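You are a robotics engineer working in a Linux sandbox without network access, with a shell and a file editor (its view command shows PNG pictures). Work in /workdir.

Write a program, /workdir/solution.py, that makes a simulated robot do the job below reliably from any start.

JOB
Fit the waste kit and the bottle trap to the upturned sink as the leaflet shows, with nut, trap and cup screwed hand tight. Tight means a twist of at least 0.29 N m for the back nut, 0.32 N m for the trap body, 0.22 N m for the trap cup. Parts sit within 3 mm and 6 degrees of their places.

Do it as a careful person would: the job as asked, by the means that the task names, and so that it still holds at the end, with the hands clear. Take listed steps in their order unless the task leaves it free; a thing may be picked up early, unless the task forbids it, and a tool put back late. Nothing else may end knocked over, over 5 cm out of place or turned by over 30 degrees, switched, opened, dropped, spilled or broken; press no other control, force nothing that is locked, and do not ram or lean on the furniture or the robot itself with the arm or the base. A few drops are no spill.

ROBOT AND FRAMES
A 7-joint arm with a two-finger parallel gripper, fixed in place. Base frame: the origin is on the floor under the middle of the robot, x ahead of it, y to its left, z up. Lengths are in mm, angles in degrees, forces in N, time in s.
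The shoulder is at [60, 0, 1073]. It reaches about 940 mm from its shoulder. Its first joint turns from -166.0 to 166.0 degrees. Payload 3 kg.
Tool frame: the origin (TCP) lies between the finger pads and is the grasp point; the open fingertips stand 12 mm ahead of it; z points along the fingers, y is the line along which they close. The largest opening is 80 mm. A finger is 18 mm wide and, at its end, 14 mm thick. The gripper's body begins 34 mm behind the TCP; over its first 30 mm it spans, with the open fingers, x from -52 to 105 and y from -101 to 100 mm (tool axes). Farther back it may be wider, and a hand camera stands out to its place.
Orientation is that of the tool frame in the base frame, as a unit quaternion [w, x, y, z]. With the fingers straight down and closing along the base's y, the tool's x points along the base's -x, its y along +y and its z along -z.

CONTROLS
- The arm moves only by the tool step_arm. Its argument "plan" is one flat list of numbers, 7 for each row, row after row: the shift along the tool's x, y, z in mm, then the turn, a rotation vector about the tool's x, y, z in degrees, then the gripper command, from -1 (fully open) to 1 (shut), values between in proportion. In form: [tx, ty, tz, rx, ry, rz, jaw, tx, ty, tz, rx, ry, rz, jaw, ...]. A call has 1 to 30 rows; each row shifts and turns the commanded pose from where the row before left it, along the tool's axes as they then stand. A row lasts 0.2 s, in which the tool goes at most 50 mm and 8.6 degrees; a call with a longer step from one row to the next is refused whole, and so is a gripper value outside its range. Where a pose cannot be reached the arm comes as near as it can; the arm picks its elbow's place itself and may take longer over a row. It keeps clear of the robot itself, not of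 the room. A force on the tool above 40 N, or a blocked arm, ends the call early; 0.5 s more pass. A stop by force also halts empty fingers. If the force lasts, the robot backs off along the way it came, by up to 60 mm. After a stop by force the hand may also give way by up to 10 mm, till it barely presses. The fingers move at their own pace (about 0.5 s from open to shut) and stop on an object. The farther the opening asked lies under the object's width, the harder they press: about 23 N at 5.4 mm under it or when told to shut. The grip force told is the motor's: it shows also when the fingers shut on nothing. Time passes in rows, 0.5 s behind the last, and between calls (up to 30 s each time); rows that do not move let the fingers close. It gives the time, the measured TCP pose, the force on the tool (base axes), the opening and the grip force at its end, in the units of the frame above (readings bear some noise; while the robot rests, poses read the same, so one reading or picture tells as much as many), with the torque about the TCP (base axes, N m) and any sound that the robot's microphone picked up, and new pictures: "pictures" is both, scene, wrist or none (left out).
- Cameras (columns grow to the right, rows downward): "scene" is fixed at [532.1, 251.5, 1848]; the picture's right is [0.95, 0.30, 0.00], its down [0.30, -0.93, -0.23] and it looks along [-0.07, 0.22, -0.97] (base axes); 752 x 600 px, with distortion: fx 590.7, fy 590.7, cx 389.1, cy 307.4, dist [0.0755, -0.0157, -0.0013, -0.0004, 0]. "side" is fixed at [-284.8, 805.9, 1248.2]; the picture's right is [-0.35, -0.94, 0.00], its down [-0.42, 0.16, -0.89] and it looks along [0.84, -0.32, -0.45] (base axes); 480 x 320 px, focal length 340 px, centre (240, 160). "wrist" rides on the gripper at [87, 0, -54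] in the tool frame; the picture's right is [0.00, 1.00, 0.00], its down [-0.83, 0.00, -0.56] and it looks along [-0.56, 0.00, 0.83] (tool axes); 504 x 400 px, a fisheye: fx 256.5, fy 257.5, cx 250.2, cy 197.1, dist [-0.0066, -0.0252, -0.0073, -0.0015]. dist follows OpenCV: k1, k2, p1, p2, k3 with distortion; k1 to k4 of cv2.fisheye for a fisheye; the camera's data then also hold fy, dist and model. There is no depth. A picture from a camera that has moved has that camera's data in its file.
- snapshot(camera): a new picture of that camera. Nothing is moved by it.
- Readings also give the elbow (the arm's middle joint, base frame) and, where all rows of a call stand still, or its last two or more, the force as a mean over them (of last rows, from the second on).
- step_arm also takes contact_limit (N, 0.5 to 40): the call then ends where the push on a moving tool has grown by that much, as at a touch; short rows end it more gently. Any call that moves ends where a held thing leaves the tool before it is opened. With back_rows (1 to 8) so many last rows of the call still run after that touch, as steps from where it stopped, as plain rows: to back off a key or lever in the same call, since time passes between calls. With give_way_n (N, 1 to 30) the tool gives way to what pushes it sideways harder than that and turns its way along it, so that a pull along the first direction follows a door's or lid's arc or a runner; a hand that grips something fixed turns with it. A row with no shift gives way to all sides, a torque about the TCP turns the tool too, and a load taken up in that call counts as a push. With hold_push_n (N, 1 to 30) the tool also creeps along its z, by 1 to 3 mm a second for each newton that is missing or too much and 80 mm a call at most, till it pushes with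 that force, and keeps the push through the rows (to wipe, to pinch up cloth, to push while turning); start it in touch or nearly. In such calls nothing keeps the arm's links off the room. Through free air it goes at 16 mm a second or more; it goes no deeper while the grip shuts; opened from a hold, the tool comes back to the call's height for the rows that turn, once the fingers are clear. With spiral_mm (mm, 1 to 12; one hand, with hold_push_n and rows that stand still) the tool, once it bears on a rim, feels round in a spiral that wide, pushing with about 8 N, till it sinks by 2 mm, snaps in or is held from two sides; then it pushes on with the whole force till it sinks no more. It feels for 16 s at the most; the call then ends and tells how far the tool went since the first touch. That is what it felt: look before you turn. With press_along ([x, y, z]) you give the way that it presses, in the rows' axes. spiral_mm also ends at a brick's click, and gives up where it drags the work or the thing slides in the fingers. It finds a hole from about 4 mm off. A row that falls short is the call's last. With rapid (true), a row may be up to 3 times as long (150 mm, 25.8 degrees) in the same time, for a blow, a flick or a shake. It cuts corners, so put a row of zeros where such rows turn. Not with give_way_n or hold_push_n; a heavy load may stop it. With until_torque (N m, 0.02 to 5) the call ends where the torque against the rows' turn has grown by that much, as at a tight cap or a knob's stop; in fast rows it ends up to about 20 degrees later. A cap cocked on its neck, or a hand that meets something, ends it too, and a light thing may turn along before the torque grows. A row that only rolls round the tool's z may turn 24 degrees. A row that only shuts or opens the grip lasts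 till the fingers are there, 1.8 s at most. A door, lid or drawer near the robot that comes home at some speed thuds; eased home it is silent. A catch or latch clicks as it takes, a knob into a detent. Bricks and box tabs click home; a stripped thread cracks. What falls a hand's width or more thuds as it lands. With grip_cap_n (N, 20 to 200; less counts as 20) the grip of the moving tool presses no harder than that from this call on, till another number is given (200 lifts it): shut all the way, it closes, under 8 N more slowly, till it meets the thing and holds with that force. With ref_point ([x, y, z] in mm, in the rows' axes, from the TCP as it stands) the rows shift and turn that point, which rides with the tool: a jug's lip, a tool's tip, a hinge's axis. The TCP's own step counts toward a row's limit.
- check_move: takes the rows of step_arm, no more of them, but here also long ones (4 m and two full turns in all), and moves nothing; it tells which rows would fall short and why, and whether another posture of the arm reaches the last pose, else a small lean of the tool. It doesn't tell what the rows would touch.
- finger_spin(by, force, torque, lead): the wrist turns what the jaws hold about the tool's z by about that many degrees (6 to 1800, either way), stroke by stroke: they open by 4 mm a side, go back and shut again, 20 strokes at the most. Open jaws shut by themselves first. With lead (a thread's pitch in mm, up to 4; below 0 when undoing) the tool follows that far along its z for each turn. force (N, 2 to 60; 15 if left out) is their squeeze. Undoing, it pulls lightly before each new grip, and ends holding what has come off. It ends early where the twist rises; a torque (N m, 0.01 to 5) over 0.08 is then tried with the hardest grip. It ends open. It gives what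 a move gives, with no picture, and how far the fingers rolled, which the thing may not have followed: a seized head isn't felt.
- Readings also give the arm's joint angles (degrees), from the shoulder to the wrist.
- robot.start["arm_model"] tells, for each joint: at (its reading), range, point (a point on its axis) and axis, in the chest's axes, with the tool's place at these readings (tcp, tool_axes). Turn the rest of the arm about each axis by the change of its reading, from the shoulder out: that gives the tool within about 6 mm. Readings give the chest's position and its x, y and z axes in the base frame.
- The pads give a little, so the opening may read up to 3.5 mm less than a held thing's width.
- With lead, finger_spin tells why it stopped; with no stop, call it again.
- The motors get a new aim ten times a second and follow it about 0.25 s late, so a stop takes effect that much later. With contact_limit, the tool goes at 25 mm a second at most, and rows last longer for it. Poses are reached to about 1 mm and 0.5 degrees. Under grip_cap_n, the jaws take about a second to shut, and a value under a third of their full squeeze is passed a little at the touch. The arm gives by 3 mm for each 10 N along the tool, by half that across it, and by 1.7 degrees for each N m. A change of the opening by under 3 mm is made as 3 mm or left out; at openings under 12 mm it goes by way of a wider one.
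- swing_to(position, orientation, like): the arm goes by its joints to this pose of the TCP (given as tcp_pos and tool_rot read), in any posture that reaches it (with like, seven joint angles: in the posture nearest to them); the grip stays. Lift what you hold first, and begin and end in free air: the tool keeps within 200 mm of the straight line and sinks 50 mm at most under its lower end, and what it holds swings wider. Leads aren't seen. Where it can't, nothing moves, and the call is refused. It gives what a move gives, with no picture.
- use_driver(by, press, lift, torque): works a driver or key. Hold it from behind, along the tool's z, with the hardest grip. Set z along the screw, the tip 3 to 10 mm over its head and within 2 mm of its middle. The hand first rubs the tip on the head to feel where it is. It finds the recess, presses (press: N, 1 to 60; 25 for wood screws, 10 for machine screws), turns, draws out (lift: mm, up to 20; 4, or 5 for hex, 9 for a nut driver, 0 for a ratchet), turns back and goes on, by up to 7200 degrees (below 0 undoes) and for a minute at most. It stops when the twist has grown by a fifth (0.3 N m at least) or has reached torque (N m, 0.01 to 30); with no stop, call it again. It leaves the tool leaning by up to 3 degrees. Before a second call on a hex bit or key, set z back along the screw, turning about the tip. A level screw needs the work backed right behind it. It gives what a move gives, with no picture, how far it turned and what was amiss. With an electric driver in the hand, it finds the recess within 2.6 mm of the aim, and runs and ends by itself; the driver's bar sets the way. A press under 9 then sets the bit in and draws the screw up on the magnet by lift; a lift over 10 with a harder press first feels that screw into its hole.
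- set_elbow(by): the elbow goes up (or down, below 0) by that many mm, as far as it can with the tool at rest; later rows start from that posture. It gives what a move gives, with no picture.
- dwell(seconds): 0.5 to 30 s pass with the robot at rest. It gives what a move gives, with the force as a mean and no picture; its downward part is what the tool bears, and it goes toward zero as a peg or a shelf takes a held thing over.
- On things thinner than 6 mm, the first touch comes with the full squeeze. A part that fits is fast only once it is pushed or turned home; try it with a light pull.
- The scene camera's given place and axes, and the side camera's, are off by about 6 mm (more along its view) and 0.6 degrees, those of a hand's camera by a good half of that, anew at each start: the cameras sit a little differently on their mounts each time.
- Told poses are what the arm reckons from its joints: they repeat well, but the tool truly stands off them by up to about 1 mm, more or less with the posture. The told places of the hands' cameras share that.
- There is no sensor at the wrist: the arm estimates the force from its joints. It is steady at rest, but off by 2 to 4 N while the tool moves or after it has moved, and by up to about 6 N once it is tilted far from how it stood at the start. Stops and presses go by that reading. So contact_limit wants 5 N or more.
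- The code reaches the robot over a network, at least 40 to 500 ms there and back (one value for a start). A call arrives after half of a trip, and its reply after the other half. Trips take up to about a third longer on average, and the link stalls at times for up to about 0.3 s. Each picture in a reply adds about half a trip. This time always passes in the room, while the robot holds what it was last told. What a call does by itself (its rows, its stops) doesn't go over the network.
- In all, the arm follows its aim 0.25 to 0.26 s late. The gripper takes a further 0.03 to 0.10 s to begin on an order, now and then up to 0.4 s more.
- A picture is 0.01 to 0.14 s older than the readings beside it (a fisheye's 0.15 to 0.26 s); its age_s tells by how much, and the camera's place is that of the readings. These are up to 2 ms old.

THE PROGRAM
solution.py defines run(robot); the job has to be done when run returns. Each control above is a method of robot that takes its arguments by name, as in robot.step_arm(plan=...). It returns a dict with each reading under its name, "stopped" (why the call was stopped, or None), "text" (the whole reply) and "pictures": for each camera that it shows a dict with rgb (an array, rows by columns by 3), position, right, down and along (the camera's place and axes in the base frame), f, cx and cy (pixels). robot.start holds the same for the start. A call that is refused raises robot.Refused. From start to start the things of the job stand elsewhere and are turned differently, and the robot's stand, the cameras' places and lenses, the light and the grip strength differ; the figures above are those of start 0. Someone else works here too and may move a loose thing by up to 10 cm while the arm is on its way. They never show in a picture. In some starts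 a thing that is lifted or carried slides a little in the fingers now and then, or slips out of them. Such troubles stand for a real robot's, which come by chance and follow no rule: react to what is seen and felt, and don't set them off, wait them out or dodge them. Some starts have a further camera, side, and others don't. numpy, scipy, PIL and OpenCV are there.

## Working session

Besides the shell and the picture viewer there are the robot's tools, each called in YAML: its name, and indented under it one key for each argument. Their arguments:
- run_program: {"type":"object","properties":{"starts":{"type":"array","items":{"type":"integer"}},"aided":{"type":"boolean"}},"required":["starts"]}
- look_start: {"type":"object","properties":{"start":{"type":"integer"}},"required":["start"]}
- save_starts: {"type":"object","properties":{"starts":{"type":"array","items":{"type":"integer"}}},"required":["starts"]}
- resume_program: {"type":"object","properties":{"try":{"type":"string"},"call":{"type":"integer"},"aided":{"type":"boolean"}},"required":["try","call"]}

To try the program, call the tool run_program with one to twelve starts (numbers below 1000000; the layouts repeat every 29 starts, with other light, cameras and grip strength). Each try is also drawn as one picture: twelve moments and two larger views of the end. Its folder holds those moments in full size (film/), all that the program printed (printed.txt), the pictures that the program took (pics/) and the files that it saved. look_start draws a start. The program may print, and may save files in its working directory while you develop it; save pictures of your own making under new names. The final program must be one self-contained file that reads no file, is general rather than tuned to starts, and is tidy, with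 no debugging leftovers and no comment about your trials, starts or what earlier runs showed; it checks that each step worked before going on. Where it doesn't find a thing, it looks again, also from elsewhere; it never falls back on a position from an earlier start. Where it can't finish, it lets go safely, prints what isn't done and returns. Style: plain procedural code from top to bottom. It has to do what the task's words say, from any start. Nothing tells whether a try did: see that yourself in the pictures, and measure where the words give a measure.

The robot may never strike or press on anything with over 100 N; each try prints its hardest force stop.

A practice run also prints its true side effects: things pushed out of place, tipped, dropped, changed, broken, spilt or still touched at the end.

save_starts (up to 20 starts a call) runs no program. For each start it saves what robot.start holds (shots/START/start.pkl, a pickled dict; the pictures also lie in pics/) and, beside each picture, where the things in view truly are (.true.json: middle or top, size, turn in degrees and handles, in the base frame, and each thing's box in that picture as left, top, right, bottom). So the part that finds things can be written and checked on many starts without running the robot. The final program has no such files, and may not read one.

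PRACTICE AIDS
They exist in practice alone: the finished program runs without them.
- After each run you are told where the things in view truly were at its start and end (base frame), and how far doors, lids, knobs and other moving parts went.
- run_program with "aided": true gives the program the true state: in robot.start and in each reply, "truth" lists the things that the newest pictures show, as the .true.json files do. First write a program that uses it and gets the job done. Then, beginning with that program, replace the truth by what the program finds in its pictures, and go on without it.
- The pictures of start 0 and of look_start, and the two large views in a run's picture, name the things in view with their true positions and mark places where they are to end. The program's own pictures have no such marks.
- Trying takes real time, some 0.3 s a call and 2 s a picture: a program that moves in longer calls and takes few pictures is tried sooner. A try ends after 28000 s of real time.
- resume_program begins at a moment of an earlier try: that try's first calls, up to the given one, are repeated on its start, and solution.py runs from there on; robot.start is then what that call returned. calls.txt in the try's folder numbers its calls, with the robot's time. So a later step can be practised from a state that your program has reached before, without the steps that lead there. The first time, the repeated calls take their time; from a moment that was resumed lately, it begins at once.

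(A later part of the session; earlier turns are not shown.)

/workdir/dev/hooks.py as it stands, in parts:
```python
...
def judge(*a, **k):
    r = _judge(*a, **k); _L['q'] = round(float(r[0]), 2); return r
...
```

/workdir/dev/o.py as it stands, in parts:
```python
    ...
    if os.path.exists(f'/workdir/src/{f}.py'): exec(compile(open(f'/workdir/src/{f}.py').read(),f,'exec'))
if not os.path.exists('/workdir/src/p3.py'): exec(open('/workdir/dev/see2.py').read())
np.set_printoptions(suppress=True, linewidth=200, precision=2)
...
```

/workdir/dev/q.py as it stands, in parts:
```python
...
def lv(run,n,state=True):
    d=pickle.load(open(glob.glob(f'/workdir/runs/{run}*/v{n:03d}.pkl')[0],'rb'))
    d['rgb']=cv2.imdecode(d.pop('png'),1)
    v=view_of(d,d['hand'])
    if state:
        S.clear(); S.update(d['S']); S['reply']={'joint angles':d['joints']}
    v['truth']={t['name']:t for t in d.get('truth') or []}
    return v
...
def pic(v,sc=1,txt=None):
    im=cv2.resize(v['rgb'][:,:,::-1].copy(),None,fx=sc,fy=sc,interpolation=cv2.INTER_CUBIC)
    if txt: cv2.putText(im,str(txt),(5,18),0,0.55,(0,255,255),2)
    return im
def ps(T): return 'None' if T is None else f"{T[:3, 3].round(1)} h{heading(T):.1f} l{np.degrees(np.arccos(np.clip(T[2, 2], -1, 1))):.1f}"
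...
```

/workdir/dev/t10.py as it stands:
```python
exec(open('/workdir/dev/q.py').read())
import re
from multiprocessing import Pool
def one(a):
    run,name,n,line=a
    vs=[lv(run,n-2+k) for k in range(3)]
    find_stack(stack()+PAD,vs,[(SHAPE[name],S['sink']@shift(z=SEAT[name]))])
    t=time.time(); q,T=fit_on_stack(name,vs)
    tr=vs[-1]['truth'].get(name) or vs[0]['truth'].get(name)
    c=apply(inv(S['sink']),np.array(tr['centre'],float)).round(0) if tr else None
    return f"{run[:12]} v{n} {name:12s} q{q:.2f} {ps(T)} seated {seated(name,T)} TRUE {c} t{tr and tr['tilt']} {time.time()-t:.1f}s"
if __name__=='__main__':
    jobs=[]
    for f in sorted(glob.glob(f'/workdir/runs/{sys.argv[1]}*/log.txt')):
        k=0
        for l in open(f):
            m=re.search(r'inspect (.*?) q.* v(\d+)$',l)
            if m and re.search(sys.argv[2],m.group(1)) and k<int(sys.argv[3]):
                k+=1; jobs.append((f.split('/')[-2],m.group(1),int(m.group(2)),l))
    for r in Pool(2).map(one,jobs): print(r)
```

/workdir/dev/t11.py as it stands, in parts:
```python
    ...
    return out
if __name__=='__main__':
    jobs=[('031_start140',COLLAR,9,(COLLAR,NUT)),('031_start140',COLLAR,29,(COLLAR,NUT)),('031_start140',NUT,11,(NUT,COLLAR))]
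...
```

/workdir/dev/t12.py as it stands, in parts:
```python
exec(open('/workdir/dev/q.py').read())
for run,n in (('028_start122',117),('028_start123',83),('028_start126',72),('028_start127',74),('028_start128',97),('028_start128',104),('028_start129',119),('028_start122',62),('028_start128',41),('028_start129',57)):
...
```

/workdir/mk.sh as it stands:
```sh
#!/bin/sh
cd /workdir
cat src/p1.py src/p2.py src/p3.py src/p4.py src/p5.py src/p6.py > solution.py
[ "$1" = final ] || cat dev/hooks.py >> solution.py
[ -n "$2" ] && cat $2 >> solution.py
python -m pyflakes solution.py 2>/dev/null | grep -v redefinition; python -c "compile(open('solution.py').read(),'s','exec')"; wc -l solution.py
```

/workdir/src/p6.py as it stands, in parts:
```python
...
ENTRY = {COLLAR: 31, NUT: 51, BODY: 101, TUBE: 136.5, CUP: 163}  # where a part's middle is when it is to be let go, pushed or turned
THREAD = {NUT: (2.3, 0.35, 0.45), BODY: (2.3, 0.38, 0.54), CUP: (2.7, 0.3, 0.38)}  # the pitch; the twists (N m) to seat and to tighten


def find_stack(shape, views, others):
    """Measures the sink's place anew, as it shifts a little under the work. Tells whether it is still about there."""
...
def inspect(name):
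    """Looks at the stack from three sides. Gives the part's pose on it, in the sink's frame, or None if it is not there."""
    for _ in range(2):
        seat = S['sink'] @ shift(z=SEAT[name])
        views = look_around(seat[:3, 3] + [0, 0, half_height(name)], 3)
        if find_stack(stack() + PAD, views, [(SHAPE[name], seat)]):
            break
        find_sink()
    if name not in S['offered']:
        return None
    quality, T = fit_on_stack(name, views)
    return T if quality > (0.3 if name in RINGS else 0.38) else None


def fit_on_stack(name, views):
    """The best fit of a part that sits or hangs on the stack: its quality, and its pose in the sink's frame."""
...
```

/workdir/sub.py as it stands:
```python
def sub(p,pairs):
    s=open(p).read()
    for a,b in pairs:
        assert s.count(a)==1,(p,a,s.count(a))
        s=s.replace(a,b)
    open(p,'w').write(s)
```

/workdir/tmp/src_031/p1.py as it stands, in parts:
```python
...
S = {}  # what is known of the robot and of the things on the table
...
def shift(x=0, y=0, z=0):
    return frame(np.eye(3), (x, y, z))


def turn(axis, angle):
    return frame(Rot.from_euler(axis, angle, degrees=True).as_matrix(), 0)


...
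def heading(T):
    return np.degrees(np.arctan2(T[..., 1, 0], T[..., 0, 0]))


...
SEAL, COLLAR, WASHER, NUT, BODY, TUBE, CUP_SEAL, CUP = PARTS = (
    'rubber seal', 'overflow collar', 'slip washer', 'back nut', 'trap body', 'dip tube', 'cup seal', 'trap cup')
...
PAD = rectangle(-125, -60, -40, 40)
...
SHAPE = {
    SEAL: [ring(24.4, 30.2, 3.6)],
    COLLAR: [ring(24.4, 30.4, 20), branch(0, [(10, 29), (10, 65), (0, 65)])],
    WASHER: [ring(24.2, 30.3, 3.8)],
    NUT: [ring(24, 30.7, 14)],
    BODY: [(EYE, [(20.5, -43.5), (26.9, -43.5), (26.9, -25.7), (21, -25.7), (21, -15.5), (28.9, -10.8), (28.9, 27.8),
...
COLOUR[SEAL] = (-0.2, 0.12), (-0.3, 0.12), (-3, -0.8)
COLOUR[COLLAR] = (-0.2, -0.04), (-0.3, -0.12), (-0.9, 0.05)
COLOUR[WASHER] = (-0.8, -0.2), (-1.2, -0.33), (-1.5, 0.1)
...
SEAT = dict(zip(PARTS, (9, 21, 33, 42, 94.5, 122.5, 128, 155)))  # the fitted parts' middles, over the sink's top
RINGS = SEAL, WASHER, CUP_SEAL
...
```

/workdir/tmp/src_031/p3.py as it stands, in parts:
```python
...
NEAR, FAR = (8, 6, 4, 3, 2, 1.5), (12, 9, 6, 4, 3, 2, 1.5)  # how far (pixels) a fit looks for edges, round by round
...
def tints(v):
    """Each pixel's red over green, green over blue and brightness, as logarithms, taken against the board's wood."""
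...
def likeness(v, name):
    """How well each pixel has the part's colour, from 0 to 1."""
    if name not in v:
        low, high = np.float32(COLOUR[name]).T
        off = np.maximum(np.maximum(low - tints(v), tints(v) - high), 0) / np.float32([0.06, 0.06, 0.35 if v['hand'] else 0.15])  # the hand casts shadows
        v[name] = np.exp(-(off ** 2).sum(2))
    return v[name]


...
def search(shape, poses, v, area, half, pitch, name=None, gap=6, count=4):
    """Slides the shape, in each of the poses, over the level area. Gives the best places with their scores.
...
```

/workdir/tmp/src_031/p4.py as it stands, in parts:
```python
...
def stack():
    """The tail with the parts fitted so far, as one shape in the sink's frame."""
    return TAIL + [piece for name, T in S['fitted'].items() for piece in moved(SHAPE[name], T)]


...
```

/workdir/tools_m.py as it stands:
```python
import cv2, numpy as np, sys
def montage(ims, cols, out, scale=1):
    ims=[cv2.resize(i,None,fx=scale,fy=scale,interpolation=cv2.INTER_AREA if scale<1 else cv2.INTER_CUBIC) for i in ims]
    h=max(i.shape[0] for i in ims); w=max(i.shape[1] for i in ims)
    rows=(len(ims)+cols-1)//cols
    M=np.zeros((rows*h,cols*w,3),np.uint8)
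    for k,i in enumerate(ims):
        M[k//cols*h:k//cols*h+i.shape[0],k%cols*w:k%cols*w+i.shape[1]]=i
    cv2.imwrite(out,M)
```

```bash
cd /workdir && cat > dev/t13.py <<'E'
exec(open('/workdir/dev/q.py').read())
import re
from multiprocessing import Pool
def one(a):
    run,name,n=a
    vs=[lv(run,n-2+k) for k in range(3)]
    find_stack(stack()+PAD,vs,[(SHAPE[name],S['sink']@shift(z=SEAT[name]))])
    q,T=fit_on_stack(name,vs)
    out=[(name,'present',q,run,n,ps(T))]
    if name!=CUP:
        S['fitted'][name]=shift(z=SEAT[name])@turn('z',heading(T)); nx=PARTS[PARTS.index(name)+1]
        q,T=fit_on_stack(nx,vs); out.append((nx,'absent',q,run,n,ps(T)))
    return out
if __name__=='__main__':
    jobs=[]
    for f in sorted(glob.glob(f'/workdir/runs/{sys.argv[1]}*/log.txt')):
        L=open(f).read().split('\n')
        for l in L:
            m=re.search(r'install === (.*?) DONE.* v(\d+)$',l)
            if m: jobs.append((f.split('/')[-2],m.group(1),int(m.group(2))))
    print(len(jobs))
    R=[x for r in Pool(2).map(one,jobs,1) for x in r]
    for name in PARTS:
        for k in ('present','absent'):
            X=sorted(x[2] for x in R if x[:2]==(name,k))
            print(name,k,np.round(X,2))
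    pickle.dump(R,open('/workdir/tmp/t13.pkl','wb'))
E
export OMP_NUM_THREADS=1; time python dev/t13.py '03[01]'
```

```text
116
rubber seal present [0.71 0.71 0.72 0.73 0.73 0.73 0.74 0.74 0.75 0.75 0.75 0.75 0.75 0.76 0.81 0.83]
rubber seal absent []
overflow collar present [0.53 0.53 0.64 0.64 0.65 0.65 0.66 0.67 0.7  0.71 0.72 0.73 0.73 0.76 0.79]
overflow collar absent [0.25 0.28 0.28 0.28 0.29 0.29 0.29 0.3  0.3  0.3  0.31 0.32 0.33 0.34 0.34 0.35]
slip washer present [0.59 0.65 0.69 0.7  0.7  0.71 0.72 0.73 0.74 0.75 0.75 0.76 0.77 0.77 0.78]
slip washer absent [0.04 0.05 0.07 0.08 0.08 0.09 0.09 0.12 0.12 0.14 0.16 0.18 0.18 0.19 0.2 ]
back nut present [0.54 0.59 0.6  0.62 0.63 0.63 0.64 0.65 0.65 0.65 0.66 0.66 0.68 0.69 0.71]
back nut absent [0.22 0.23 0.24 0.24 0.26 0.26 0.27 0.27 0.27 0.28 0.28 0.28 0.28 0.29 0.29]
trap body present [0.56 0.6  0.6  0.62 0.63 0.63 0.63 0.64 0.64 0.65 0.65 0.65 0.66 0.67 0.7 ]
trap body absent [0.16 0.17 0.17 0.17 0.18 0.18 0.19 0.19 0.2  0.2  0.21 0.23 0.24 0.24 0.25]
dip tube present [0.58 0.62 0.62 0.62 0.63 0.64 0.66 0.68 0.68 0.69 0.69 0.71 0.71 0.74 0.77]
dip tube absent [0.12 0.14 0.15 0.15 0.15 0.15 0.16 0.16 0.17 0.18 0.19 0.2  0.22 0.23 0.3 ]
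cup seal present [0.53 0.6  0.61 0.64 0.65 0.66 0.67 0.67 0.68 0.68 0.69 0.7  0.71]
cup seal absent [0.   0.   0.   0.   0.   0.   0.   0.   0.   0.   0.   0.   0.01 0.01 0.02]
trap cup present [0.61 0.61 0.61 0.62 0.62 0.65 0.66 0.66 0.67 0.68 0.7  0.71]
trap cup absent [0.22 0.22 0.22 0.23 0.24 0.24 0.24 0.24 0.25 0.26 0.26 0.27 0.29]
real	4m39.877s
user	9m12.265s
sys	0m1.923s
```

```bash
cd /workdir && python - <<'E'
from sub import sub
sub('src/p6.py',[("(0.3 if name in RINGS else 0.38)","(0.3 if name in RINGS else 0.43)")])
E
cat > dev/t14.py <<'E'
exec(open('/workdir/dev/q.py').read())
from multiprocessing import Pool
def one(run):
    vs=[lv(run,k) for k in (2,3,4)]
    lv(run,7)
    q,T=fit_on_stack(SEAL,vs)
    T2=S['sink']@shift(z=9); q2=judge(SEAL,T2,vs,(2,2,3,3,3,3),[(stack(),S['sink'])],NEAR)[0]
    return f'{run} {q:.2f} {q2:.2f} {ps(T)}'
if __name__=='__main__':
    for r in Pool(2).map(one,[f.split('/')[-2] for f in sorted(glob.glob('/workdir/runs/03*/log.txt'))]): print(r)
E
export OMP_NUM_THREADS=1; python dev/t14.py; ./mk.sh
```

```text
030_start130 0.38 0.37 [-1.6  4.9 17.7] h8.1 l37.0
030_start131 0.30 0.38 [-4.8  3.4  8.9] h0.8 l14.6
030_start132 0.20 0.24 [ 0.5  5.5 16.5] h0.9 l19.5
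030_start133 0.24 0.24 [ 2.7  2.4 22.4] h45.6 l35.3
030_start134 0.39 0.36 [-5.2  4.8  9.5] h-1.8 l20.4
030_start135 0.25 0.23 [-6.1  2.5  6.2] h0.8 l13.1
030_start136 0.29 0.35 [ 3.   2.4 21.3] h-0.1 l32.4
030_start137 0.17 0.19 [ 4.1  5.2 28.4] h45.4 l34.2
031_start135 0.27 0.24 [ 0.8 -6.   7.3] h1.8 l32.9
031_start136 0.30 0.42 [-1.5  1.7 18.6] h135.6 l31.3
031_start138 0.27 0.26 [ 1.5  1.9 20.2] h45.0 l33.9
031_start139 0.38 0.31 [2.6 6.  8.3] h2.5 l29.0
031_start140 0.48 0.48 [0.1 0.5 7.6] h0.0 l0.5
031_start141 0.31 0.26 [ 1.2 -1.5 19.2] h-44.8 l31.5
031_start142 0.17 0.16 [ 1.3  1.  30.9] h0.4 l47.0
031_start143 0.47 0.47 [-0.  -0.   7.7] h-0.1 l0.1
1451 solution.py
```

```bash
cd /workdir && python - <<'E'
from sub import sub
sub('src/p3.py',[("""        off = np.maximum(np.maximum(low - tints(v), tints(v) - high), 0) / np.float32([0.06, 0.06, 0.35 if v['hand'] else 0.15])  # the hand casts shadows
        v[name] = np.exp(-(off ** 2).sum(2))
""","""        under = (low - tints(v)) / np.float32([0.06, 0.06, 0.35 if v['hand'] else 0.15])  # the hand casts shadows
        over = (tints(v) - high) / np.float32([0.06, 0.06, 0.15])
        v[name] = np.exp(-(np.maximum(np.maximum(under, over), 0) ** 2).sum(2))
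""")])
E
export OMP_NUM_THREADS=1; python dev/t14.py | cut -c1-24 | tr '\n' ' '; echo; time python dev/t11.py 3; python dev/t10.py 027 'rubber' 4 | cut -c1-110
```

```text
030_start130 0.34 0.32 [ 030_start131 0.20 0.25 [ 030_start132 0.14 0.13 [ 030_start133 0.17 0.14 [ 030_start134 0.31 0.31 [ 030_start135 0.21 0.19 [ 030_start136 0.26 0.29 [ 030_start137 0.14 0.07 [ 031_start135 0.26 0.20 [ 031_start136 0.26 0.35 [ 031_start138 0.16 0.14 [ 031_start139 0.28 0.24 [ 031_start140 0.45 0.45 [ 031_start141 0.22 0.16 [ 031_start142 0.12 0.06 [ 031_start143 0.32 0.43 [ 
97
overflow collar as overflow collar q0.49 s0.67 a0.52 gap-1.0 [[-0.18, -0.14, -0.08], [-0.27, -0.22, -0.14], [-0.99, -0.09, 0.27]]
overflow collar as back nut q0.18 s0.34 a0.67 gap-3.8 [[-0.18, -0.13, -0.07], [-0.28, -0.2, -0.12], [-0.94, 0.03, 0.29]]
overflow collar as overflow collar q0.54 s0.69 a0.62 gap-0.4 [[-0.18, -0.16, -0.08], [-0.28, -0.24, -0.15], [-0.74, 0.01, 0.21]]
overflow collar as back nut q0.33 s0.56 a0.76 gap5.6 [[-0.19, -0.16, -0.09], [-0.28, -0.25, -0.15], [-0.69, 0.07, 0.21]]
back nut as back nut q0.66 s0.77 a0.73 gap-0.2 [[-0.08, -0.07, -0.05], [-0.14, -0.11, -0.09], [-0.69, -0.28, -0.03]]
back nut as overflow collar q0.33 s0.58 a0.80 gap-5.3 [[-0.09, -0.08, -0.05], [-0.15, -0.13, -0.09], [-0.81, -0.59, -0.08]]
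ck nut as ck nut 16 q [0.64 0.79 0.88] share [0.71 0.8  0.89] alike [0.73 0.94 1.  ] gap [-0.89 -0.3  -0.09]
ck nut as collar 16 q [0.14 0.23 0.37] share [0.33 0.56 0.61] alike [0.13 0.49 0.8 ] gap [-12.08  -5.14  -2.01]
ck nut as ap cup 15 q [0.1  0.17 0.27] share [0.21 0.31 0.44] alike [0.39 0.61 0.94] gap [-5.89 -4.15  5.64]
p tube as p tube 16 q [0.82 0.88 0.95] share [0.83 0.9  0.95] alike [0.83 0.98 1.  ] gap [-0.39  0.02  0.45]
collar as ck nut 17 q [0.18 0.33 0.44] share [0.34 0.61 0.69] alike [0.54 0.76 0.96] gap [-4.32  5.03  5.89]
collar as collar 17 q [0.49 0.66 0.76] share [0.63 0.74 0.8 ] alike [0.5  0.87 0.94] gap [-1.34 -0.54  0.08]
collar as r seal 15 q [0.13 0.16 0.28] share [0.32 0.38 0.48] alike [0.22 0.4  0.68] gap [-2.93  7.46 10.71]
r seal as collar 16 q [0.08 0.15 0.28] share [0.41 0.51 0.59] alike [0.05 0.1  0.2 ] gap [-5.13 -2.74 -2.56]
r seal as r seal 16 q [0.58 0.71 0.81] share [0.6  0.73 0.78] alike [0.88 0.98 0.99] gap [-1.   -0.49 -0.11]
p body as ck nut 16 q [0.15 0.18 0.31] share [0.22 0.29 0.34] alike [0.72 0.88 0.97] gap [-5.83 -4.08 22.08]
p body as p body 16 q [0.64 0.7  0.75] share [0.64 0.71 0.77] alike [0.9  0.97 0.99] gap [-1.18 -0.28  0.71]
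p body as ap cup 16 q [0.22 0.4  0.6 ] share [0.35 0.48 0.62] alike [0.84 0.95 0.96] gap [-5.94 -2.52  2.37]
ap cup as ck nut 16 q [0.18 0.21 0.32] share [0.21 0.31 0.36] alike [0.89 0.99 1.  ] gap [-5.93 -0.39 29.66]
ap cup as p body 16 q [0.14 0.17 0.29] share [0.19 0.27 0.31] alike [0.66 0.79 0.94] gap [-5.95 -4.26 -0.28]
ap cup as ap cup 16 q [0.67 0.72 0.81] share [0.67 0.72 0.8 ] alike [0.89 0.98 1.  ] gap [-0.25  0.42  1.24]
027_start122 v28 rubber seal  q0.62 [-0.9 -0.1 42.8] h-0.6 l22.5 seated False TRUE [-1. -0. 43.] t21 4.2s
027_start122 v31 rubber seal  q0.85 [-0.3  0.2  6.7] h-0.0 l1.0 seated True TRUE [ 0. -1.  9.] t0 0.5s
027_start123 v28 rubber seal  q0.63 [-0.9 -0.3 43.2] h-1.1 l22.0 seated False TRUE [-2.  1. 43.] t22 4.2s
027_start123 v31 rubber seal  q0.81 [ 0.  -0.1  6.5] h-0.0 l0.9 seated True TRUE [-1.  0.  9.] t0 0.5s
027_start125 v28 rubber seal  q0.66 [-1.3  0.  42.3] h0.1 l21.4 seated False TRUE [-1.  0. 42.] t21 4.4s
027_start125 v31 rubber seal  q0.79 [ 0.4 -0.3  7.6] h0.0 l0.7 seated True TRUE [ 1. -0.  9.] t0 0.6s
027_start126 v30 rubber seal  q0.76 [-0.1  1.2 42.2] h0.7 l21.6 seated False TRUE [-1.  1. 42.] t21 4.1s
027_start126 v33 rubber seal  q0.75 [-0.   0.2  8.9] h0.1 l1.1 seated True TRUE [-1. -0.  9.] t0 0.5s
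027_start127 v32 rubber seal  q0.64 [-0.7 -2.  56. ] h-1.8 l26.8 seated False TRUE [-1. -3. 56.] t27 4.1s
027_start127 v35 rubber seal  q0.84 [-0.1  0.4  6.9] h0.0 l1.8 seated True TRUE [-0. -1.  9.] t0 0.5s
027_start128 v32 rubber seal  q0.72 [ 1.5  2.3 56.3] h44.9 l28.2 seated False TRUE [ 2.  2. 56.] t29 4.2s
027_start128 v35 rubber seal  q0.76 [ 0.5 -0.  41.4] h-0.8 l18.5 seated False TRUE [ 1.  0. 42.] t18 4.3s
027_start128 v38 rubber seal  q0.73 [ 0.2 -0.5  8.5] h0.0 l0.9 seated True TRUE [-0. -1.  9.] t0 0.5s
real	3m18.806s
user	6m27.781s
sys	0m1.957s
```

```bash
cd /workdir && python - <<'E'
from sub import sub
sub('src/p1.py',[("(-0.3, -0.12), (-0.9, 0.05)","(-0.3, -0.12), (-0.9, 0.2)")])
sub('src/p6.py',[("return T if quality > (0.3 if name in RINGS else 0.43) else None","return T if quality > SURE.get(name, 0.43) else None"),
("""  # the pitch; the twists (N m) to seat and to tighten
""","""  # the pitch; the twists (N m) to seat and to tighten
SURE = {SEAL: 0.54, WASHER: 0.3, CUP_SEAL: 0.3}  # how good a fit on the stack must be; a shadow can look like the black seal
""")])
E
export OMP_NUM_THREADS=1; python dev/t11.py 7 | grep collar; ./mk.sh
```

```text
overflow collar as overflow collar q0.58 s0.67 a0.73 gap-1.0 [[-0.18, -0.14, -0.08], [-0.27, -0.22, -0.14], [-0.99, -0.09, 0.27]]
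overflow collar as back nut q0.18 s0.34 a0.67 gap-3.8 [[-0.18, -0.13, -0.07], [-0.28, -0.2, -0.12], [-0.94, 0.03, 0.29]]
overflow collar as overflow collar q0.64 s0.68 a0.86 gap-0.4 [[-0.19, -0.16, -0.08], [-0.28, -0.24, -0.14], [-0.74, 0.01, 0.21]]
overflow collar as back nut q0.33 s0.56 a0.76 gap5.6 [[-0.19, -0.16, -0.09], [-0.28, -0.25, -0.15], [-0.69, 0.07, 0.21]]
back nut as overflow collar q0.34 s0.58 a0.82 gap-5.3 [[-0.09, -0.08, -0.05], [-0.15, -0.13, -0.09], [-0.81, -0.59, -0.08]]
ck nut as collar 7 q [0.16 0.23 0.34] share [0.51 0.58 0.61] alike [0.23 0.44 0.82] gap [-7.2 -5.2 -4.8]
collar as ck nut 8 q [0.18 0.33 0.44] share [0.34 0.61 0.68] alike [0.65 0.71 0.96] gap [-3.83  5.05  5.58]
collar as collar 8 q [0.58 0.67 0.75] share [0.67 0.71 0.79] alike [0.71 0.88 0.94] gap [-0.97 -0.51 -0.36]
collar as r seal 6 q [0.12 0.15 0.28] share [0.31 0.36 0.42] alike [0.26 0.44 0.68] gap [-5.52  5.06  7.25]
r seal as collar 6 q [0.09 0.15 0.21] share [0.48 0.49 0.53] alike [0.06 0.12 0.18] gap [-3.21 -2.97 -2.57]
1453 solution.py
```

```bash
cd /workdir && grep -n "trap cup" runs/027_start125/log.txt | cut -c1-170 | head -20; cat > tmp/v1.py <<'E'
exec(open('/workdir/dev/q.py').read())
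ims=[pic(lv('027_start125',n),1,n) for n in (144,145,172,173)]
ims=[cv2.resize(i,(504,400)) for i in ims]
cv2.imwrite('/workdir/tmp/m.png',np.vstack([np.hstack(ims[:2]),np.hstack(ims[2:])]))
E
python tmp/v1.py
```

```text
9:   137 c49    locate trap cup q0.81 [746.1 187.5 773.4] h-44.4 l17.7 err [0.1 0.5 0.4] y-126.0 t18 v21
120:  1082 c342   locate trap cup q0.75 [746.5 187.  772.9] h-44.5 l17.5 err [ 0.5  1.  -0.1] y-126.0 t18 v89
165:  1582 c527   locate trap cup q0.49 [511.8 857.9 782.5] h-127.6 l92.3 err [-235.2  671.9    9.5] y-126.0 t17 v145
173:  1785 c583   locate trap cup q0.52 [516.2 860.7 778.7] h-148.7 l103.3 err [-230.8  674.7    5.7] y-126.0 t17 v165
181:  1849 c607   locate trap cup q0.64 [513.6 851.9 783.9] h-138.5 l97.5 err [-233.4  665.9   10.9] y-126.0 t17 v173
189:  1912 c631   locate trap cup q0.6 [510.8 856.8 785. ] h-145.3 l106.3 err [-236.2  670.8   12. ] y-126.0 t17 v181
197:  1975 c654   locate trap cup q0.63 [512.8 860.1 782.5] h-148.8 l103.5 err [-234.2  674.1    9.5] y-126.0 t17 v189
209:  2117 c698   !! locate trap cup: RuntimeError the camera cannot be brought there q 0.78 w 31.4 v204
```

View /workdir/tmp/m.png

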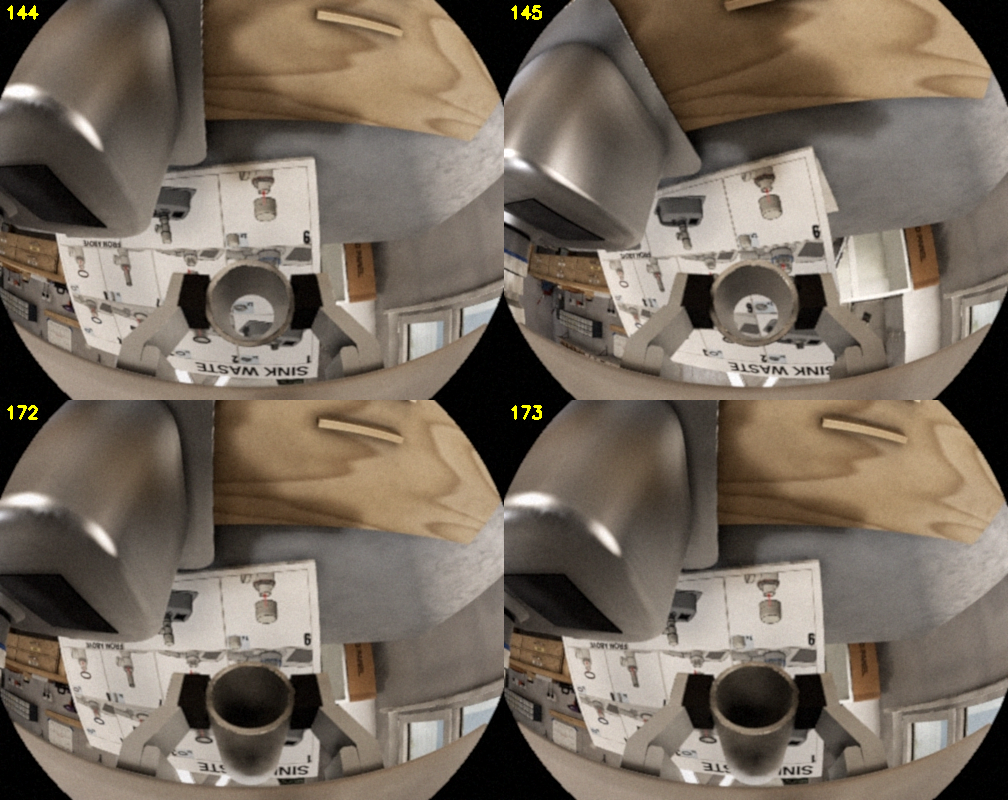

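```bash
cd /workdir && sed -n 120,175p runs/027_start125/log.txt | cut -c1-170
```

```text
  1082 c342   locate trap cup q0.75 [746.5 187.  772.9] h-44.5 l17.5 err [ 0.5  1.  -0.1] y-126.0 t18 v89
  1082 c342   plan trap body tilt0 lean0 m25 room77.3 z46 v89
  1101 c348    creep left 0.0  v90
  1107 c354    check_grip s0.75 w53.3 [ 0.  -0.1 46.4] h-89.9 l179.5 err [-1.9 -0.5 -0. ] y61.0 t0 v91
  1116 c357   check_grip s0.73 w53.3 [-0.3 -1.1 46.3] h-90.0 l179.3 err [-0.2  0.5 -0.8] y-44.0 t0 v92
  1116 c357   find_stack s0.66 [495.7 578.  852.1] h-43.5 l0.0 TRUE [498.0, 575.0, 835.0] y-43.0 t0 v92
  1120 c359   check_grip s0.75 w53.3 [-0.5 -0.6 46.3] h-89.9 l179.3 err [-1.   1.4 -0.7] y-44.0 t0 v93
  1128 c365   creep left 5.9 part [ -0.2   0.  100.9] h-0.2 l0.2 v93
  1179 c366   spin ('trap body', 800, 0.38) False ['fingers rolled: 800.0'] [ -1.1  -0.4 141.3] w67.3 j[56. 36. -4. 79.  3. 66. 85.] v93
  1214 c367   spin ('trap body', 800, 0.38) True ['fingers rolled: 291.0'] [ -0.6  -0.5 139. ] w67.7 j[ 39.  37.  19.  79. -12.  66. -30.] v93
  1226 c368   spin ('trap body', 60, 0.54) True ['fingers rolled: 1.0'] [ -0.7  -0.7 139. ] w66.6 j[ 40.  37.  18.  79. -12.  66. -24.] v93
  1227 c369   rise [ -0.5  -0.8 153.9] v93
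  1244 c377    find_stack s0.78 [495.4 578.2 852.1] h-43.1 l0.0 TRUE [498.0, 575.0, 835.0] y-43.0 t0 v96
  1244 c377   inspect trap body q0.61 [-0.1  0.1 95. ] h1.8 l0.2 TRUE [508.0, 567.0, 947.0] y-41.0 t0 v96
  1244 c377  install === trap body DONE cpu 94 v96
  1259 c383   creep left 0.0  v96
  1259 c383  come_down ('trap body', np.float64(140.0), np.float64(46.857430804118806), 80) left 0.0 [ -0.    0.2 139.7] h-89.8 l179.9 v96
  1277 c399  TWIST trap body 0.13 0.0:0.55:-41 -1.1:0.51:-42 -2.3:0.44:-42 -3.2:0.44:-42 -4.5:0.27:-42 -5.6:0.25:-42 -6.7:0.23:-42
  1279 c401  rise [ -0.4   0.6 154.5] v103
  1279 c401   plan dip tube tilt0 lean0 m45 room34.2 z36 v103
  1292 c406    creep left 0.0  v104
  1298 c412    check_grip s0.76 w32.2 [ 0.5  0.1 35.9] h-149.9 l179.5 err [-0.5  1.  -0.2] y4.0 t0 v105
  1306 c414   check_grip s0.93 w32.2 [ 1.   0.2 36.4] h-149.9 l179.7 err [-1.4  0.1 -0.1] y125.0 t0 v106
  1306 c414   find_stack s0.65 [495.7 578.2 852.1] h-43.3 l0.0 TRUE [499.0, 575.0, 835.0] y-43.0 t0 v106
  1308 c416   check_grip s0.88 w32.2 [ 1.   0.  36.2] h-149.9 l179.6 err [-0.7  0.5  0.4] y126.0 t0 v107
  1315 c419   creep left 5.9 part [ -0.    0.  136.4] h120.0 l0.3 v107
  1318 c420   press (24,) {} part [  0.    0.6 121.3] h120.1 l0.6 F[-6.8, -6.9, 23.3] w32.2 [] v107
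  1320 c421   let_go [ -0.7   0.8 157.7] F[-1.7, -0.7, -0.5] v107
  1320 c422   rise [ -0.9   0.8 157.6] v107
  1337 c430    find_stack s0.74 [495.5 578.2 852.1] h-43.1 l0.0 TRUE [499.0, 575.0, 835.0] y-43.0 t0 v110
  1337 c430   inspect dip tube q0.6 [  0.6   0.1 122.6] h-0.0 l0.6 TRUE [497.0, 578.0, 975.0] y125.0 t0 v110
  1337 c430  install === dip tube DONE cpu 97 v110
  1348 c434   creep left 0.0  v110
  1348 c434  come_down ('dip tube', np.float64(158.5), np.float64(46.89837364091184), 50) left 0.0 [ -0.2   0.5 158.3] h-90.2 l179.8 v110
  1359 c444  PULL 1011.2:0.9:975 1012.2:-0.6:976 1013.6:-0.8:978 1014.5:-1.1:979
  1362 c445  press (24,) {} part [ -0.5   0.3 121.7] h59.7 l0.7 F[-4.9, -8.3, 22.9] w31.8 [] v114
  1364 c447  rise [ -0.7   0.2 156.4] v114
  1364 c447   plan cup seal tilt0 lean0 m55 room4.6 z7 v114
  1375 c450       STOP stopped in row 5: the force on the tool passed its limit at 44 N (the  [638.2 312.7 834.2] F [-2.4, -1.8, 2.6]
  1375 c450    !! travel : RuntimeError stopped in row 5: the force on the tool passed its limit at 44 N (the readings are from after the stop); the commanded pose is now
  1375 c450   !! take cup seal: RuntimeError stopped in row 5: the force on the tool passed its limit at 44 N (the readings are from after the stop); the commanded pose i
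  1376 c451   recover  v114
  1396 c458    find_stack s0.61 [495.7 578.2 852.1] h-43.1 l0.0 TRUE [499.0, 575.0, 835.0] y-43.0 t0 v117
  1396 c458   inspect cup seal q0.0 None TRUE [616.0, 332.0, 762.0] y-45.0 t0 v117
  1478 c488   locate cup seal q0.12 None  v129
  1582 c527   locate trap cup q0.49 [511.8 857.9 782.5] h-127.6 l92.3 err [-235.2  671.9    9.5] y-126.0 t17 v145
  1585 c528   recover  v145
  1600 c534    find_stack s0.2 [495.7 578.2 852.1] h-43.1 l0.0 TRUE [568.0, 599.0, 835.0] y-51.0 t0 v148
  1646 c551    calibrate False [565.5 602.6 852. ] h124.0 l0.0 [ 0.   0.4  4.2  0.   0.  -0.1] v153
  1718 c567    calibrate True [565.3 602.5 852. ] h-54.8 l0.0 [ 1.1  0.5  4.6  0.1 -0.2  0.3] v158
  1758 c573    find_stack s0.59 [565.8 602.7 852.1] h-51.6 l0.0 TRUE [568.0, 599.0, 835.0] y-51.0 t0 v161
  1758 c573   inspect cup seal q0.02 None TRUE [616.0, 333.0, 762.0] y-45.0 t0 v161
  1772 c578   locate cup seal q0.71 [614.9 333.5 762.1] h-43.1 l0.0 err [-1.1  0.5  0.1] y-45.0 t0 v163
  1785 c583   locate trap cup q0.52 [516.2 860.7 778.7] h-148.7 l103.3 err [-230.8  674.7    5.7] y-126.0 t17 v165
  1785 c583   plan cup seal tilt0 lean0 m54 room1.5 z7 v165
  1804 c590    creep left 12.2  v166
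```

run_program:
  starts: [140,144,145,146,147,148,149,150,151,152]
  aided: true

```text
start 140: the program ran to its end; ended at 1174 s after 389 calls; force stops 0; side effects: none; picture: runs/032_start140/film.png
truly, at the start (base frame, mm): rubber seal middle [290.0, 516.0, 762.0], turned -45.0 degrees; overflow collar middle [201.0, 617.0, 762.0], turned -89.0 degrees; slip washer middle [360.0, 587.0, 762.0], turned -45.0 degrees; dip tube middle [816.0, 84.0, 789.0], turned -20.0 degrees; cup seal middle [650.0, 156.0, 762.0], turned -45.0 degrees; back nut middle [445.0, 660.0, 759.0], turned -81.0 degrees; trap body middle [766.0, 268.0, 780.0], turned 170.0 degrees; trap cup middle [907.0, 137.0, 774.0], turned -108.0 degrees; upturned sink middle [533.0, 401.0, 835.0], turned -45.0 degrees; sink kit board middle [509.0, 382.0, 750.0], turned -45.0 degrees
truly, at the end (base frame, mm): rubber seal middle [530.0, 404.0, 861.0], turned -169.0 degrees; overflow collar middle [543.0, 390.0, 873.0], turned -45.0 degrees; slip washer middle [531.0, 403.0, 885.0], turned 18.0 degrees; dip tube middle [530.0, 404.0, 974.0], turned 95.0 degrees; cup seal middle [530.0, 404.0, 980.0], turned 12.0 degrees; back nut middle [530.0, 403.0, 894.0], turned -151.0 degrees; trap body middle [541.0, 392.0, 946.0], turned -45.0 degrees; trap cup middle [530.0, 403.0, 1007.0], turned -40.0 degrees

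start 144: the program ran to its end; ended at 1906 s after 619 calls; force stops 0; side effects: none; picture: runs/032_start144/film.png
truly, at the start (base frame, mm): rubber seal middle [290.0, 587.0, 762.0], turned -45.0 degrees; overflow collar middle [252.0, 787.0, 762.0], turned -110.0 degrees; slip washer middle [360.0, 658.0, 762.0], turned -45.0 degrees; dip tube middle [851.0, 282.0, 789.0], turned 69.0 degrees; cup seal middle [650.0, 227.0, 762.0], turned -45.0 degrees; back nut middle [214.0, 534.0, 759.0], turned -138.0 degrees; trap body middle [754.0, 60.0, 776.0], turned 31.0 degrees; trap cup middle [744.0, 194.0, 777.0], turned -148.0 degrees; upturned sink middle [532.0, 472.0, 835.0], turned -45.0 degrees
truly, at the end (base frame, mm): rubber seal middle [518.0, 513.0, 878.0], turned -176.0 degrees; overflow collar middle [252.0, 787.0, 762.0], turned -110.0 degrees; slip washer middle [360.0, 658.0, 762.0], turned -45.0 degrees; dip tube middle [851.0, 282.0, 789.0], turned 69.0 degrees; cup seal middle [650.0, 227.0, 762.0], turned -45.0 degrees; back nut middle [214.0, 534.0, 759.0], turned -138.0 degrees; trap body middle [754.0, 60.0, 776.0], turned 31.0 degrees; trap cup middle [744.0, 194.0, 777.0], turned -148.0 degrees; upturned sink middle [532.0, 472.0, 835.0], turned -45.0 degrees
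rubber seal: stopped in row 10: the held thing left the tool; the commanded pose is now the measured one
rubber seal: the rubber seal is not to be found
rubber seal: the rubber seal is not to be found
rubber seal: the rubber seal is not to be found
rubber seal: the rubber seal is not to be found
rubber seal: the rubber seal is not to be found
rubber seal: the rubber seal is not to be found
rubber seal: the rubber seal is not to be found
Stopped: the rubber seal could not be fitted. Not fitted: rubber seal, overflow collar, slip washer, back nut, trap body, dip tube, cup seal, trap cup

start 145: the program ran to its end; ended at 1106 s after 335 calls; force stops 0; side effects: none; picture: runs/032_start145/film.png
truly, at the start (base frame, mm): rubber seal middle [255.0, 693.0, 762.0], turned -45.0 degrees; overflow collar middle [185.0, 622.0, 762.0], turned 120.0 degrees; slip washer middle [325.0, 764.0, 762.0], turned -45.0 degrees; dip tube middle [793.0, 285.0, 789.0], turned 2.0 degrees; cup seal middle [615.0, 332.0, 762.0], turned -45.0 degrees; back nut middle [322.0, 480.0, 758.0], turned 58.0 degrees; trap body middle [722.0, 459.0, 780.0], turned -138.0 degrees; trap cup middle [708.0, 176.0, 777.0], turned 0.0 degrees
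truly, at the end (base frame, mm): rubber seal middle [493.0, 576.0, 861.0], turned 13.0 degrees; overflow collar middle [506.0, 564.0, 873.0], turned -45.0 degrees; dip tube middle [494.0, 577.0, 974.0], turned 59.0 degrees; cup seal middle [494.0, 577.0, 980.0], turned 3.0 degrees; back nut middle [494.0, 577.0, 894.0], turned -73.0 degrees; trap body middle [505.0, 566.0, 946.0], turned -44.0 degrees; trap cup middle [494.0, 577.0, 1007.0], turned -119.0 degrees

start 146: the program ran to its end; ended at 1227 s after 388 calls; force stops 0; side effects: none; picture: runs/032_start146/film.png
truly, at the start (base frame, mm): rubber seal middle [219.0, 587.0, 762.0], turned -45.0 degrees; overflow collar middle [236.0, 767.0, 762.0], turned -157.0 degrees; slip washer middle [290.0, 658.0, 762.0], turned -45.0 degrees; dip tube middle [692.0, 148.0, 789.0], turned -145.0 degrees; cup seal middle [580.0, 226.0, 762.0], turned -45.0 degrees; back nut middle [358.0, 755.0, 759.0], turned -141.0 degrees; trap body middle [736.0, 361.0, 779.0], turned -169.0 degrees; trap cup middle [655.0, 66.0, 777.0], turned -157.0 degrees
truly, at the end (base frame, mm): rubber seal middle [458.0, 472.0, 861.0], turned 24.0 degrees; overflow collar middle [471.0, 458.0, 873.0], turned -45.0 degrees; slip washer middle [458.0, 471.0, 885.0], turned -159.0 degrees; dip tube middle [458.0, 472.0, 974.0], turned -26.0 degrees; cup seal middle [458.0, 472.0, 980.0], turned 15.0 degrees; back nut middle [458.0, 472.0, 894.0], turned 179.0 degrees; trap body middle [470.0, 461.0, 946.0], turned -43.0 degrees; trap cup middle [458.0, 472.0, 1007.0], turned -37.0 degrees
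back nut: the back nut is no longer where it was

start 147: the program ran to its end; ended at 1191 s after 346 calls; force stops 0; side effects: none; picture: runs/032_start147/film.png
truly, at the start (base frame, mm): rubber seal middle [148.0, 516.0, 762.0], turned -45.0 degrees; overflow collar middle [177.0, 734.0, 762.0], turned 133.0 degrees; slip washer middle [219.0, 587.0, 762.0], turned -45.0 degrees; dip tube middle [541.0, 36.0, 789.0], turned -105.0 degrees; cup seal middle [509.0, 156.0, 762.0], turned -45.0 degrees; back nut middle [149.0, 392.0, 759.0], turned -121.0 degrees; trap body middle [718.0, 253.0, 778.0], turned -9.0 degrees; trap cup middle [378.0, 158.0, 777.0], turned 129.0 degrees; upturned sink middle [391.0, 401.0, 835.0], turned -45.0 degrees
truly, at the end (base frame, mm): rubber seal middle [387.0, 402.0, 861.0], turned -136.0 degrees; overflow collar middle [400.0, 391.0, 873.0], turned -45.0 degrees; slip washer middle [388.0, 402.0, 885.0], turned -165.0 degrees; dip tube middle [387.0, 403.0, 974.0], turned 12.0 degrees; cup seal middle [387.0, 402.0, 980.0], turned 15.0 degrees; back nut middle [387.0, 403.0, 894.0], turned -49.0 degrees; trap body middle [398.0, 391.0, 946.0], turned -45.0 degrees; trap cup middle [387.0, 403.0, 1007.0], turned -140.0 degrees

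start 148: the program ran to its end; ended at 1097 s after 312 calls; force stops 0; side effects: none; picture: runs/032_start148/film.png
truly, at the start (base frame, mm): rubber seal middle [290.0, 445.0, 762.0], turned -45.0 degrees; overflow collar middle [240.0, 636.0, 762.0], turned 0.0 degrees; slip washer middle [361.0, 516.0, 762.0], turned -45.0 degrees; dip tube middle [768.0, 14.0, 789.0], turned 63.0 degrees; cup seal middle [651.0, 85.0, 762.0], turned -45.0 degrees; back nut middle [161.0, 490.0, 759.0], turned -2.0 degrees; trap body middle [811.0, 222.0, 776.0], turned 30.0 degrees; trap cup middle [730.0, -58.0, 777.0], turned 29.0 degrees; upturned sink middle [533.0, 330.0, 835.0], turned -45.0 degrees
truly, at the end (base frame, mm): rubber seal middle [530.0, 332.0, 861.0], turned -162.0 degrees; overflow collar middle [542.0, 318.0, 873.0], turned -45.0 degrees; slip washer middle [530.0, 332.0, 885.0], turned 15.0 degrees; dip tube middle [530.0, 332.0, 974.0], turned 91.0 degrees; cup seal middle [530.0, 331.0, 980.0], turned -16.0 degrees; back nut middle [530.0, 332.0, 894.0], turned 22.0 degrees; trap body middle [541.0, 321.0, 946.0], turned -46.0 degrees; trap cup middle [530.0, 332.0, 1007.0], turned 58.0 degrees

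start 149: the program ran to its end; ended at 1271 s after 364 calls; force stops 0; side effects: none; picture: runs/032_start149/film.png
truly, at the start (base frame, mm): rubber seal middle [254.0, 622.0, 762.0], turned -45.0 degrees; overflow collar middle [225.0, 771.0, 762.0], turned 33.0 degrees; slip washer middle [325.0, 693.0, 762.0], turned -45.0 degrees; dip tube middle [542.0, 217.0, 789.0], turned 64.0 degrees; cup seal middle [615.0, 262.0, 762.0], turned -45.0 degrees; back nut middle [123.0, 694.0, 759.0], turned -5.0 degrees; trap body middle [832.0, 268.0, 779.0], turned -158.0 degrees; trap cup middle [718.0, 289.0, 777.0], turned 44.0 degrees; upturned sink middle [497.0, 507.0, 835.0], turned -45.0 degrees; sink kit board middle [474.0, 488.0, 750.0], turned -45.0 degrees
truly, at the end (base frame, mm): rubber seal middle [494.0, 508.0, 861.0], turned -1.0 degrees; overflow collar middle [507.0, 495.0, 873.0], turned -45.0 degrees; slip washer middle [495.0, 508.0, 885.0], turned -163.0 degrees; dip tube middle [494.0, 509.0, 974.0], turned -177.0 degrees; cup seal middle [494.0, 508.0, 980.0], turned 15.0 degrees; back nut middle [494.0, 508.0, 894.0], turned -133.0 degrees; trap body middle [505.0, 497.0, 946.0], turned -46.0 degrees; trap cup middle [494.0, 508.0, 1007.0], turned 165.0 degrees
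trap body: the trap body is not in the fingers

start 150: the program ran to its end; ended at 1020 s after 322 calls; force stops 0; side effects: none; picture: runs/032_start150/film.png
truly, at the start (base frame, mm): rubber seal middle [184.0, 622.0, 762.0], turned -45.0 degrees; overflow collar middle [141.0, 810.0, 762.0], turned 114.0 degrees; slip washer middle [255.0, 693.0, 762.0], turned -45.0 degrees; dip tube middle [742.0, 368.0, 789.0], turned 133.0 degrees; cup seal middle [544.0, 262.0, 762.0], turned -45.0 degrees; back nut middle [39.0, 657.0, 759.0], turned 128.0 degrees; trap body middle [808.0, 255.0, 776.0], turned -53.0 degrees; trap cup middle [667.0, 210.0, 777.0], turned 61.0 degrees; upturned sink middle [427.0, 507.0, 835.0], turned -45.0 degrees; sink kit board middle [403.0, 488.0, 750.0], turned -45.0 degrees
truly, at the end (base frame, mm): rubber seal middle [425.0, 509.0, 861.0], turned 10.0 degrees; overflow collar middle [437.0, 496.0, 873.0], turned -46.0 degrees; slip washer middle [424.0, 510.0, 885.0], turned -161.0 degrees; cup seal middle [426.0, 509.0, 980.0], turned 43.0 degrees; back nut middle [425.0, 509.0, 894.0], turned -171.0 degrees; trap body middle [436.0, 498.0, 946.0], turned -45.0 degrees; trap cup middle [425.0, 509.0, 1007.0], turned 118.0 degrees

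start 151: the program ran to its end; ended at 1271 s after 389 calls; force stops 0; side effects: none; picture: runs/032_start151/film.png
truly, at the start (base frame, mm): rubber seal middle [219.0, 587.0, 762.0], turned -45.0 degrees; overflow collar middle [222.0, 817.0, 762.0], turned -158.0 degrees; slip washer middle [290.0, 658.0, 762.0], turned -45.0 degrees; dip tube middle [692.0, 160.0, 789.0], turned -57.0 degrees; cup seal middle [580.0, 226.0, 762.0], turned -45.0 degrees; back nut middle [147.0, 710.0, 759.0], turned 45.0 degrees; trap body middle [748.0, 268.0, 780.0], turned -164.0 degrees; trap cup middle [605.0, 127.0, 777.0], turned 52.0 degrees; upturned sink middle [462.0, 471.0, 835.0], turned -45.0 degrees; sink kit board middle [438.0, 453.0, 750.0], turned -45.0 degrees
truly, at the end (base frame, mm): rubber seal middle [459.0, 474.0, 861.0], turned 17.0 degrees; overflow collar middle [471.0, 462.0, 873.0], turned -45.0 degrees; slip washer middle [459.0, 473.0, 885.0], turned -167.0 degrees; dip tube middle [459.0, 474.0, 974.0], turned 62.0 degrees; cup seal middle [459.0, 473.0, 980.0], turned -19.0 degrees; back nut middle [459.0, 474.0, 894.0], turned -66.0 degrees; trap body middle [471.0, 463.0, 946.0], turned -45.0 degrees; trap cup middle [459.0, 474.0, 1007.0], turned 174.0 degrees

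start 152: the program ran to its end; ended at 1252 s after 373 calls; force stops 0; side effects: none; picture: runs/032_start152/film.png
truly, at the start (base frame, mm): rubber seal middle [219.0, 587.0, 762.0], turned -45.0 degrees; overflow collar middle [183.0, 768.0, 762.0], turned 175.0 degrees; slip washer middle [290.0, 658.0, 762.0], turned -45.0 degrees; dip tube middle [563.0, 127.0, 789.0], turned 152.0 degrees; cup seal middle [580.0, 226.0, 762.0], turned -45.0 degrees; back nut middle [108.0, 617.0, 759.0], turned 70.0 degrees; trap body middle [785.0, 363.0, 773.0], turned -34.0 degrees; trap cup middle [764.0, 165.0, 777.0], turned -130.0 degrees; upturned sink middle [462.0, 471.0, 835.0], turned -45.0 degrees; sink kit board middle [438.0, 453.0, 750.0], turned -45.0 degrees
truly, at the end (base frame, mm): rubber seal middle [458.0, 471.0, 861.0], turned 14.0 degrees; overflow collar middle [471.0, 458.0, 873.0], turned -44.0 degrees; slip washer middle [458.0, 472.0, 885.0], turned -170.0 degrees; dip tube middle [458.0, 472.0, 974.0], turned -87.0 degrees; cup seal middle [458.0, 472.0, 980.0], turned 23.0 degrees; back nut middle [458.0, 471.0, 894.0], turned 42.0 degrees; trap body middle [469.0, 460.0, 946.0], turned -46.0 degrees; trap cup middle [458.0, 471.0, 1007.0], turned -8.0 degrees
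overflow collar: stopped in row 5: the held thing left the tool; the commanded pose is now the measured one
```

```bash
cd /workdir; sed -n 9,30p runs/032_start144/log.txt | cut -c1-200; cat > tmp/v1.py <<'E'
exec(open('/workdir/dev/q.py').read())
import re
n=[int(re.search(r'v(\d+)$',l).group(1)) for l in open('/workdir/runs/032_start144/log.txt') if 'inspect' in l][0]
ims=[pic(lv('032_start144',k),1,k) for k in (n-2,n-1,n,n+3)]
ims=[cv2.resize(i,(504,400)) for i in ims]
cv2.imwrite('/workdir/tmp/m.png',np.vstack([np.hstack(ims[:2]),np.hstack(ims[2:])]))
E
python tmp/v1.py
```

```text
   201 c60    locate trap cup q0.69 [743.7 193.7 777.5] h-45.3 l0.0 err [-0.3 -0.3  0.5] y-148.0 t0 v25
   201 c60    plan rubber seal tilt8 lean7 m52 room4.0 z8 v25
   223 c67     creep left 0.0  v26
   227 c70     check_grip s0.62 w6.7 [-0.  26.8  7.7] h89.8 l172.5 err [ 0.7 -0.  -1. ] y-47.0 t0 v27
   238 c72       STOP stopped in row 10: the held thing left the tool; the commanded pose is [543.5 525.2 949.7] F [0.8, -1.3, 0.2]
   238 c72    !! travel : RuntimeError stopped in row 10: the held thing left the tool; the commanded pose is now the measured one q 0.63 w 0.0 v27
   241 c74    recover  v27
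   260 c81     find_stack s0.78 [530.  473.3 851.9] h-45.2 l0.0 TRUE [532.0, 472.0, 835.0] y-45.0 t0 v30
   260 c81    inspect rubber seal q0.3 None TRUE [518.0, 513.0, 878.0] y-176.0 t54 v30
   365 c116   locate rubber seal q0.34 None  v44
   378 c120   locate overflow collar q0.72 [257.2 803.6 760.7] h-109.5 l0.0 err [-0.6  0.2 -1.3] y-110.0 t0 v46
   391 c124   locate slip washer q0.78 [360.1 657.3 761.4] h-45.3 l0.0 err [ 0.1 -0.7 -0.6] y-45.0 t0 v48
   402 c128   locate back nut q0.77 [213.9 533.3 759. ] h-45.3 l0.0 err [-0.1 -0.7  0. ] y-138.0 t0 v50
   422 c134   locate trap body q0.75 [741.   51.6 779.5] h31.1 l110.6 err [-0.3 -0.8 -0.3] y31.0 t110 v52
   439 c139   locate dip tube q0.87 [851.1 281.7 789.1] h-45.3 l0.0 err [ 0.1 -0.3  0.1] y69.0 t0 v54
   451 c143   locate cup seal q0.86 [649.9 226.1 762.1] h-45.3 l0.0 err [-0.1 -0.9  0.1] y-45.0 t0 v56
   461 c147   locate trap cup q0.69 [743.6 194.  777.4] h-45.3 l0.0 err [-0.4 -0.   0.4] y-148.0 t0 v58
   464 c148   recover  v58
   483 c154    find_stack s0.81 [530.1 473.6 851.9] h-45.2 l0.0 TRUE [532.0, 472.0, 835.0] y-45.0 t0 v61
   483 c154   inspect rubber seal q0.36 None TRUE [518.0, 513.0, 878.0] y-176.0 t54 v61
   589 c188   locate rubber seal q0.22 None  v75
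   602 c192   locate overflow collar q0.69 [257.5 803.2 761.4] h-109.9 l0.0 err [-0.4 -0.1 -0.6] y-110.0 t0 v77
```

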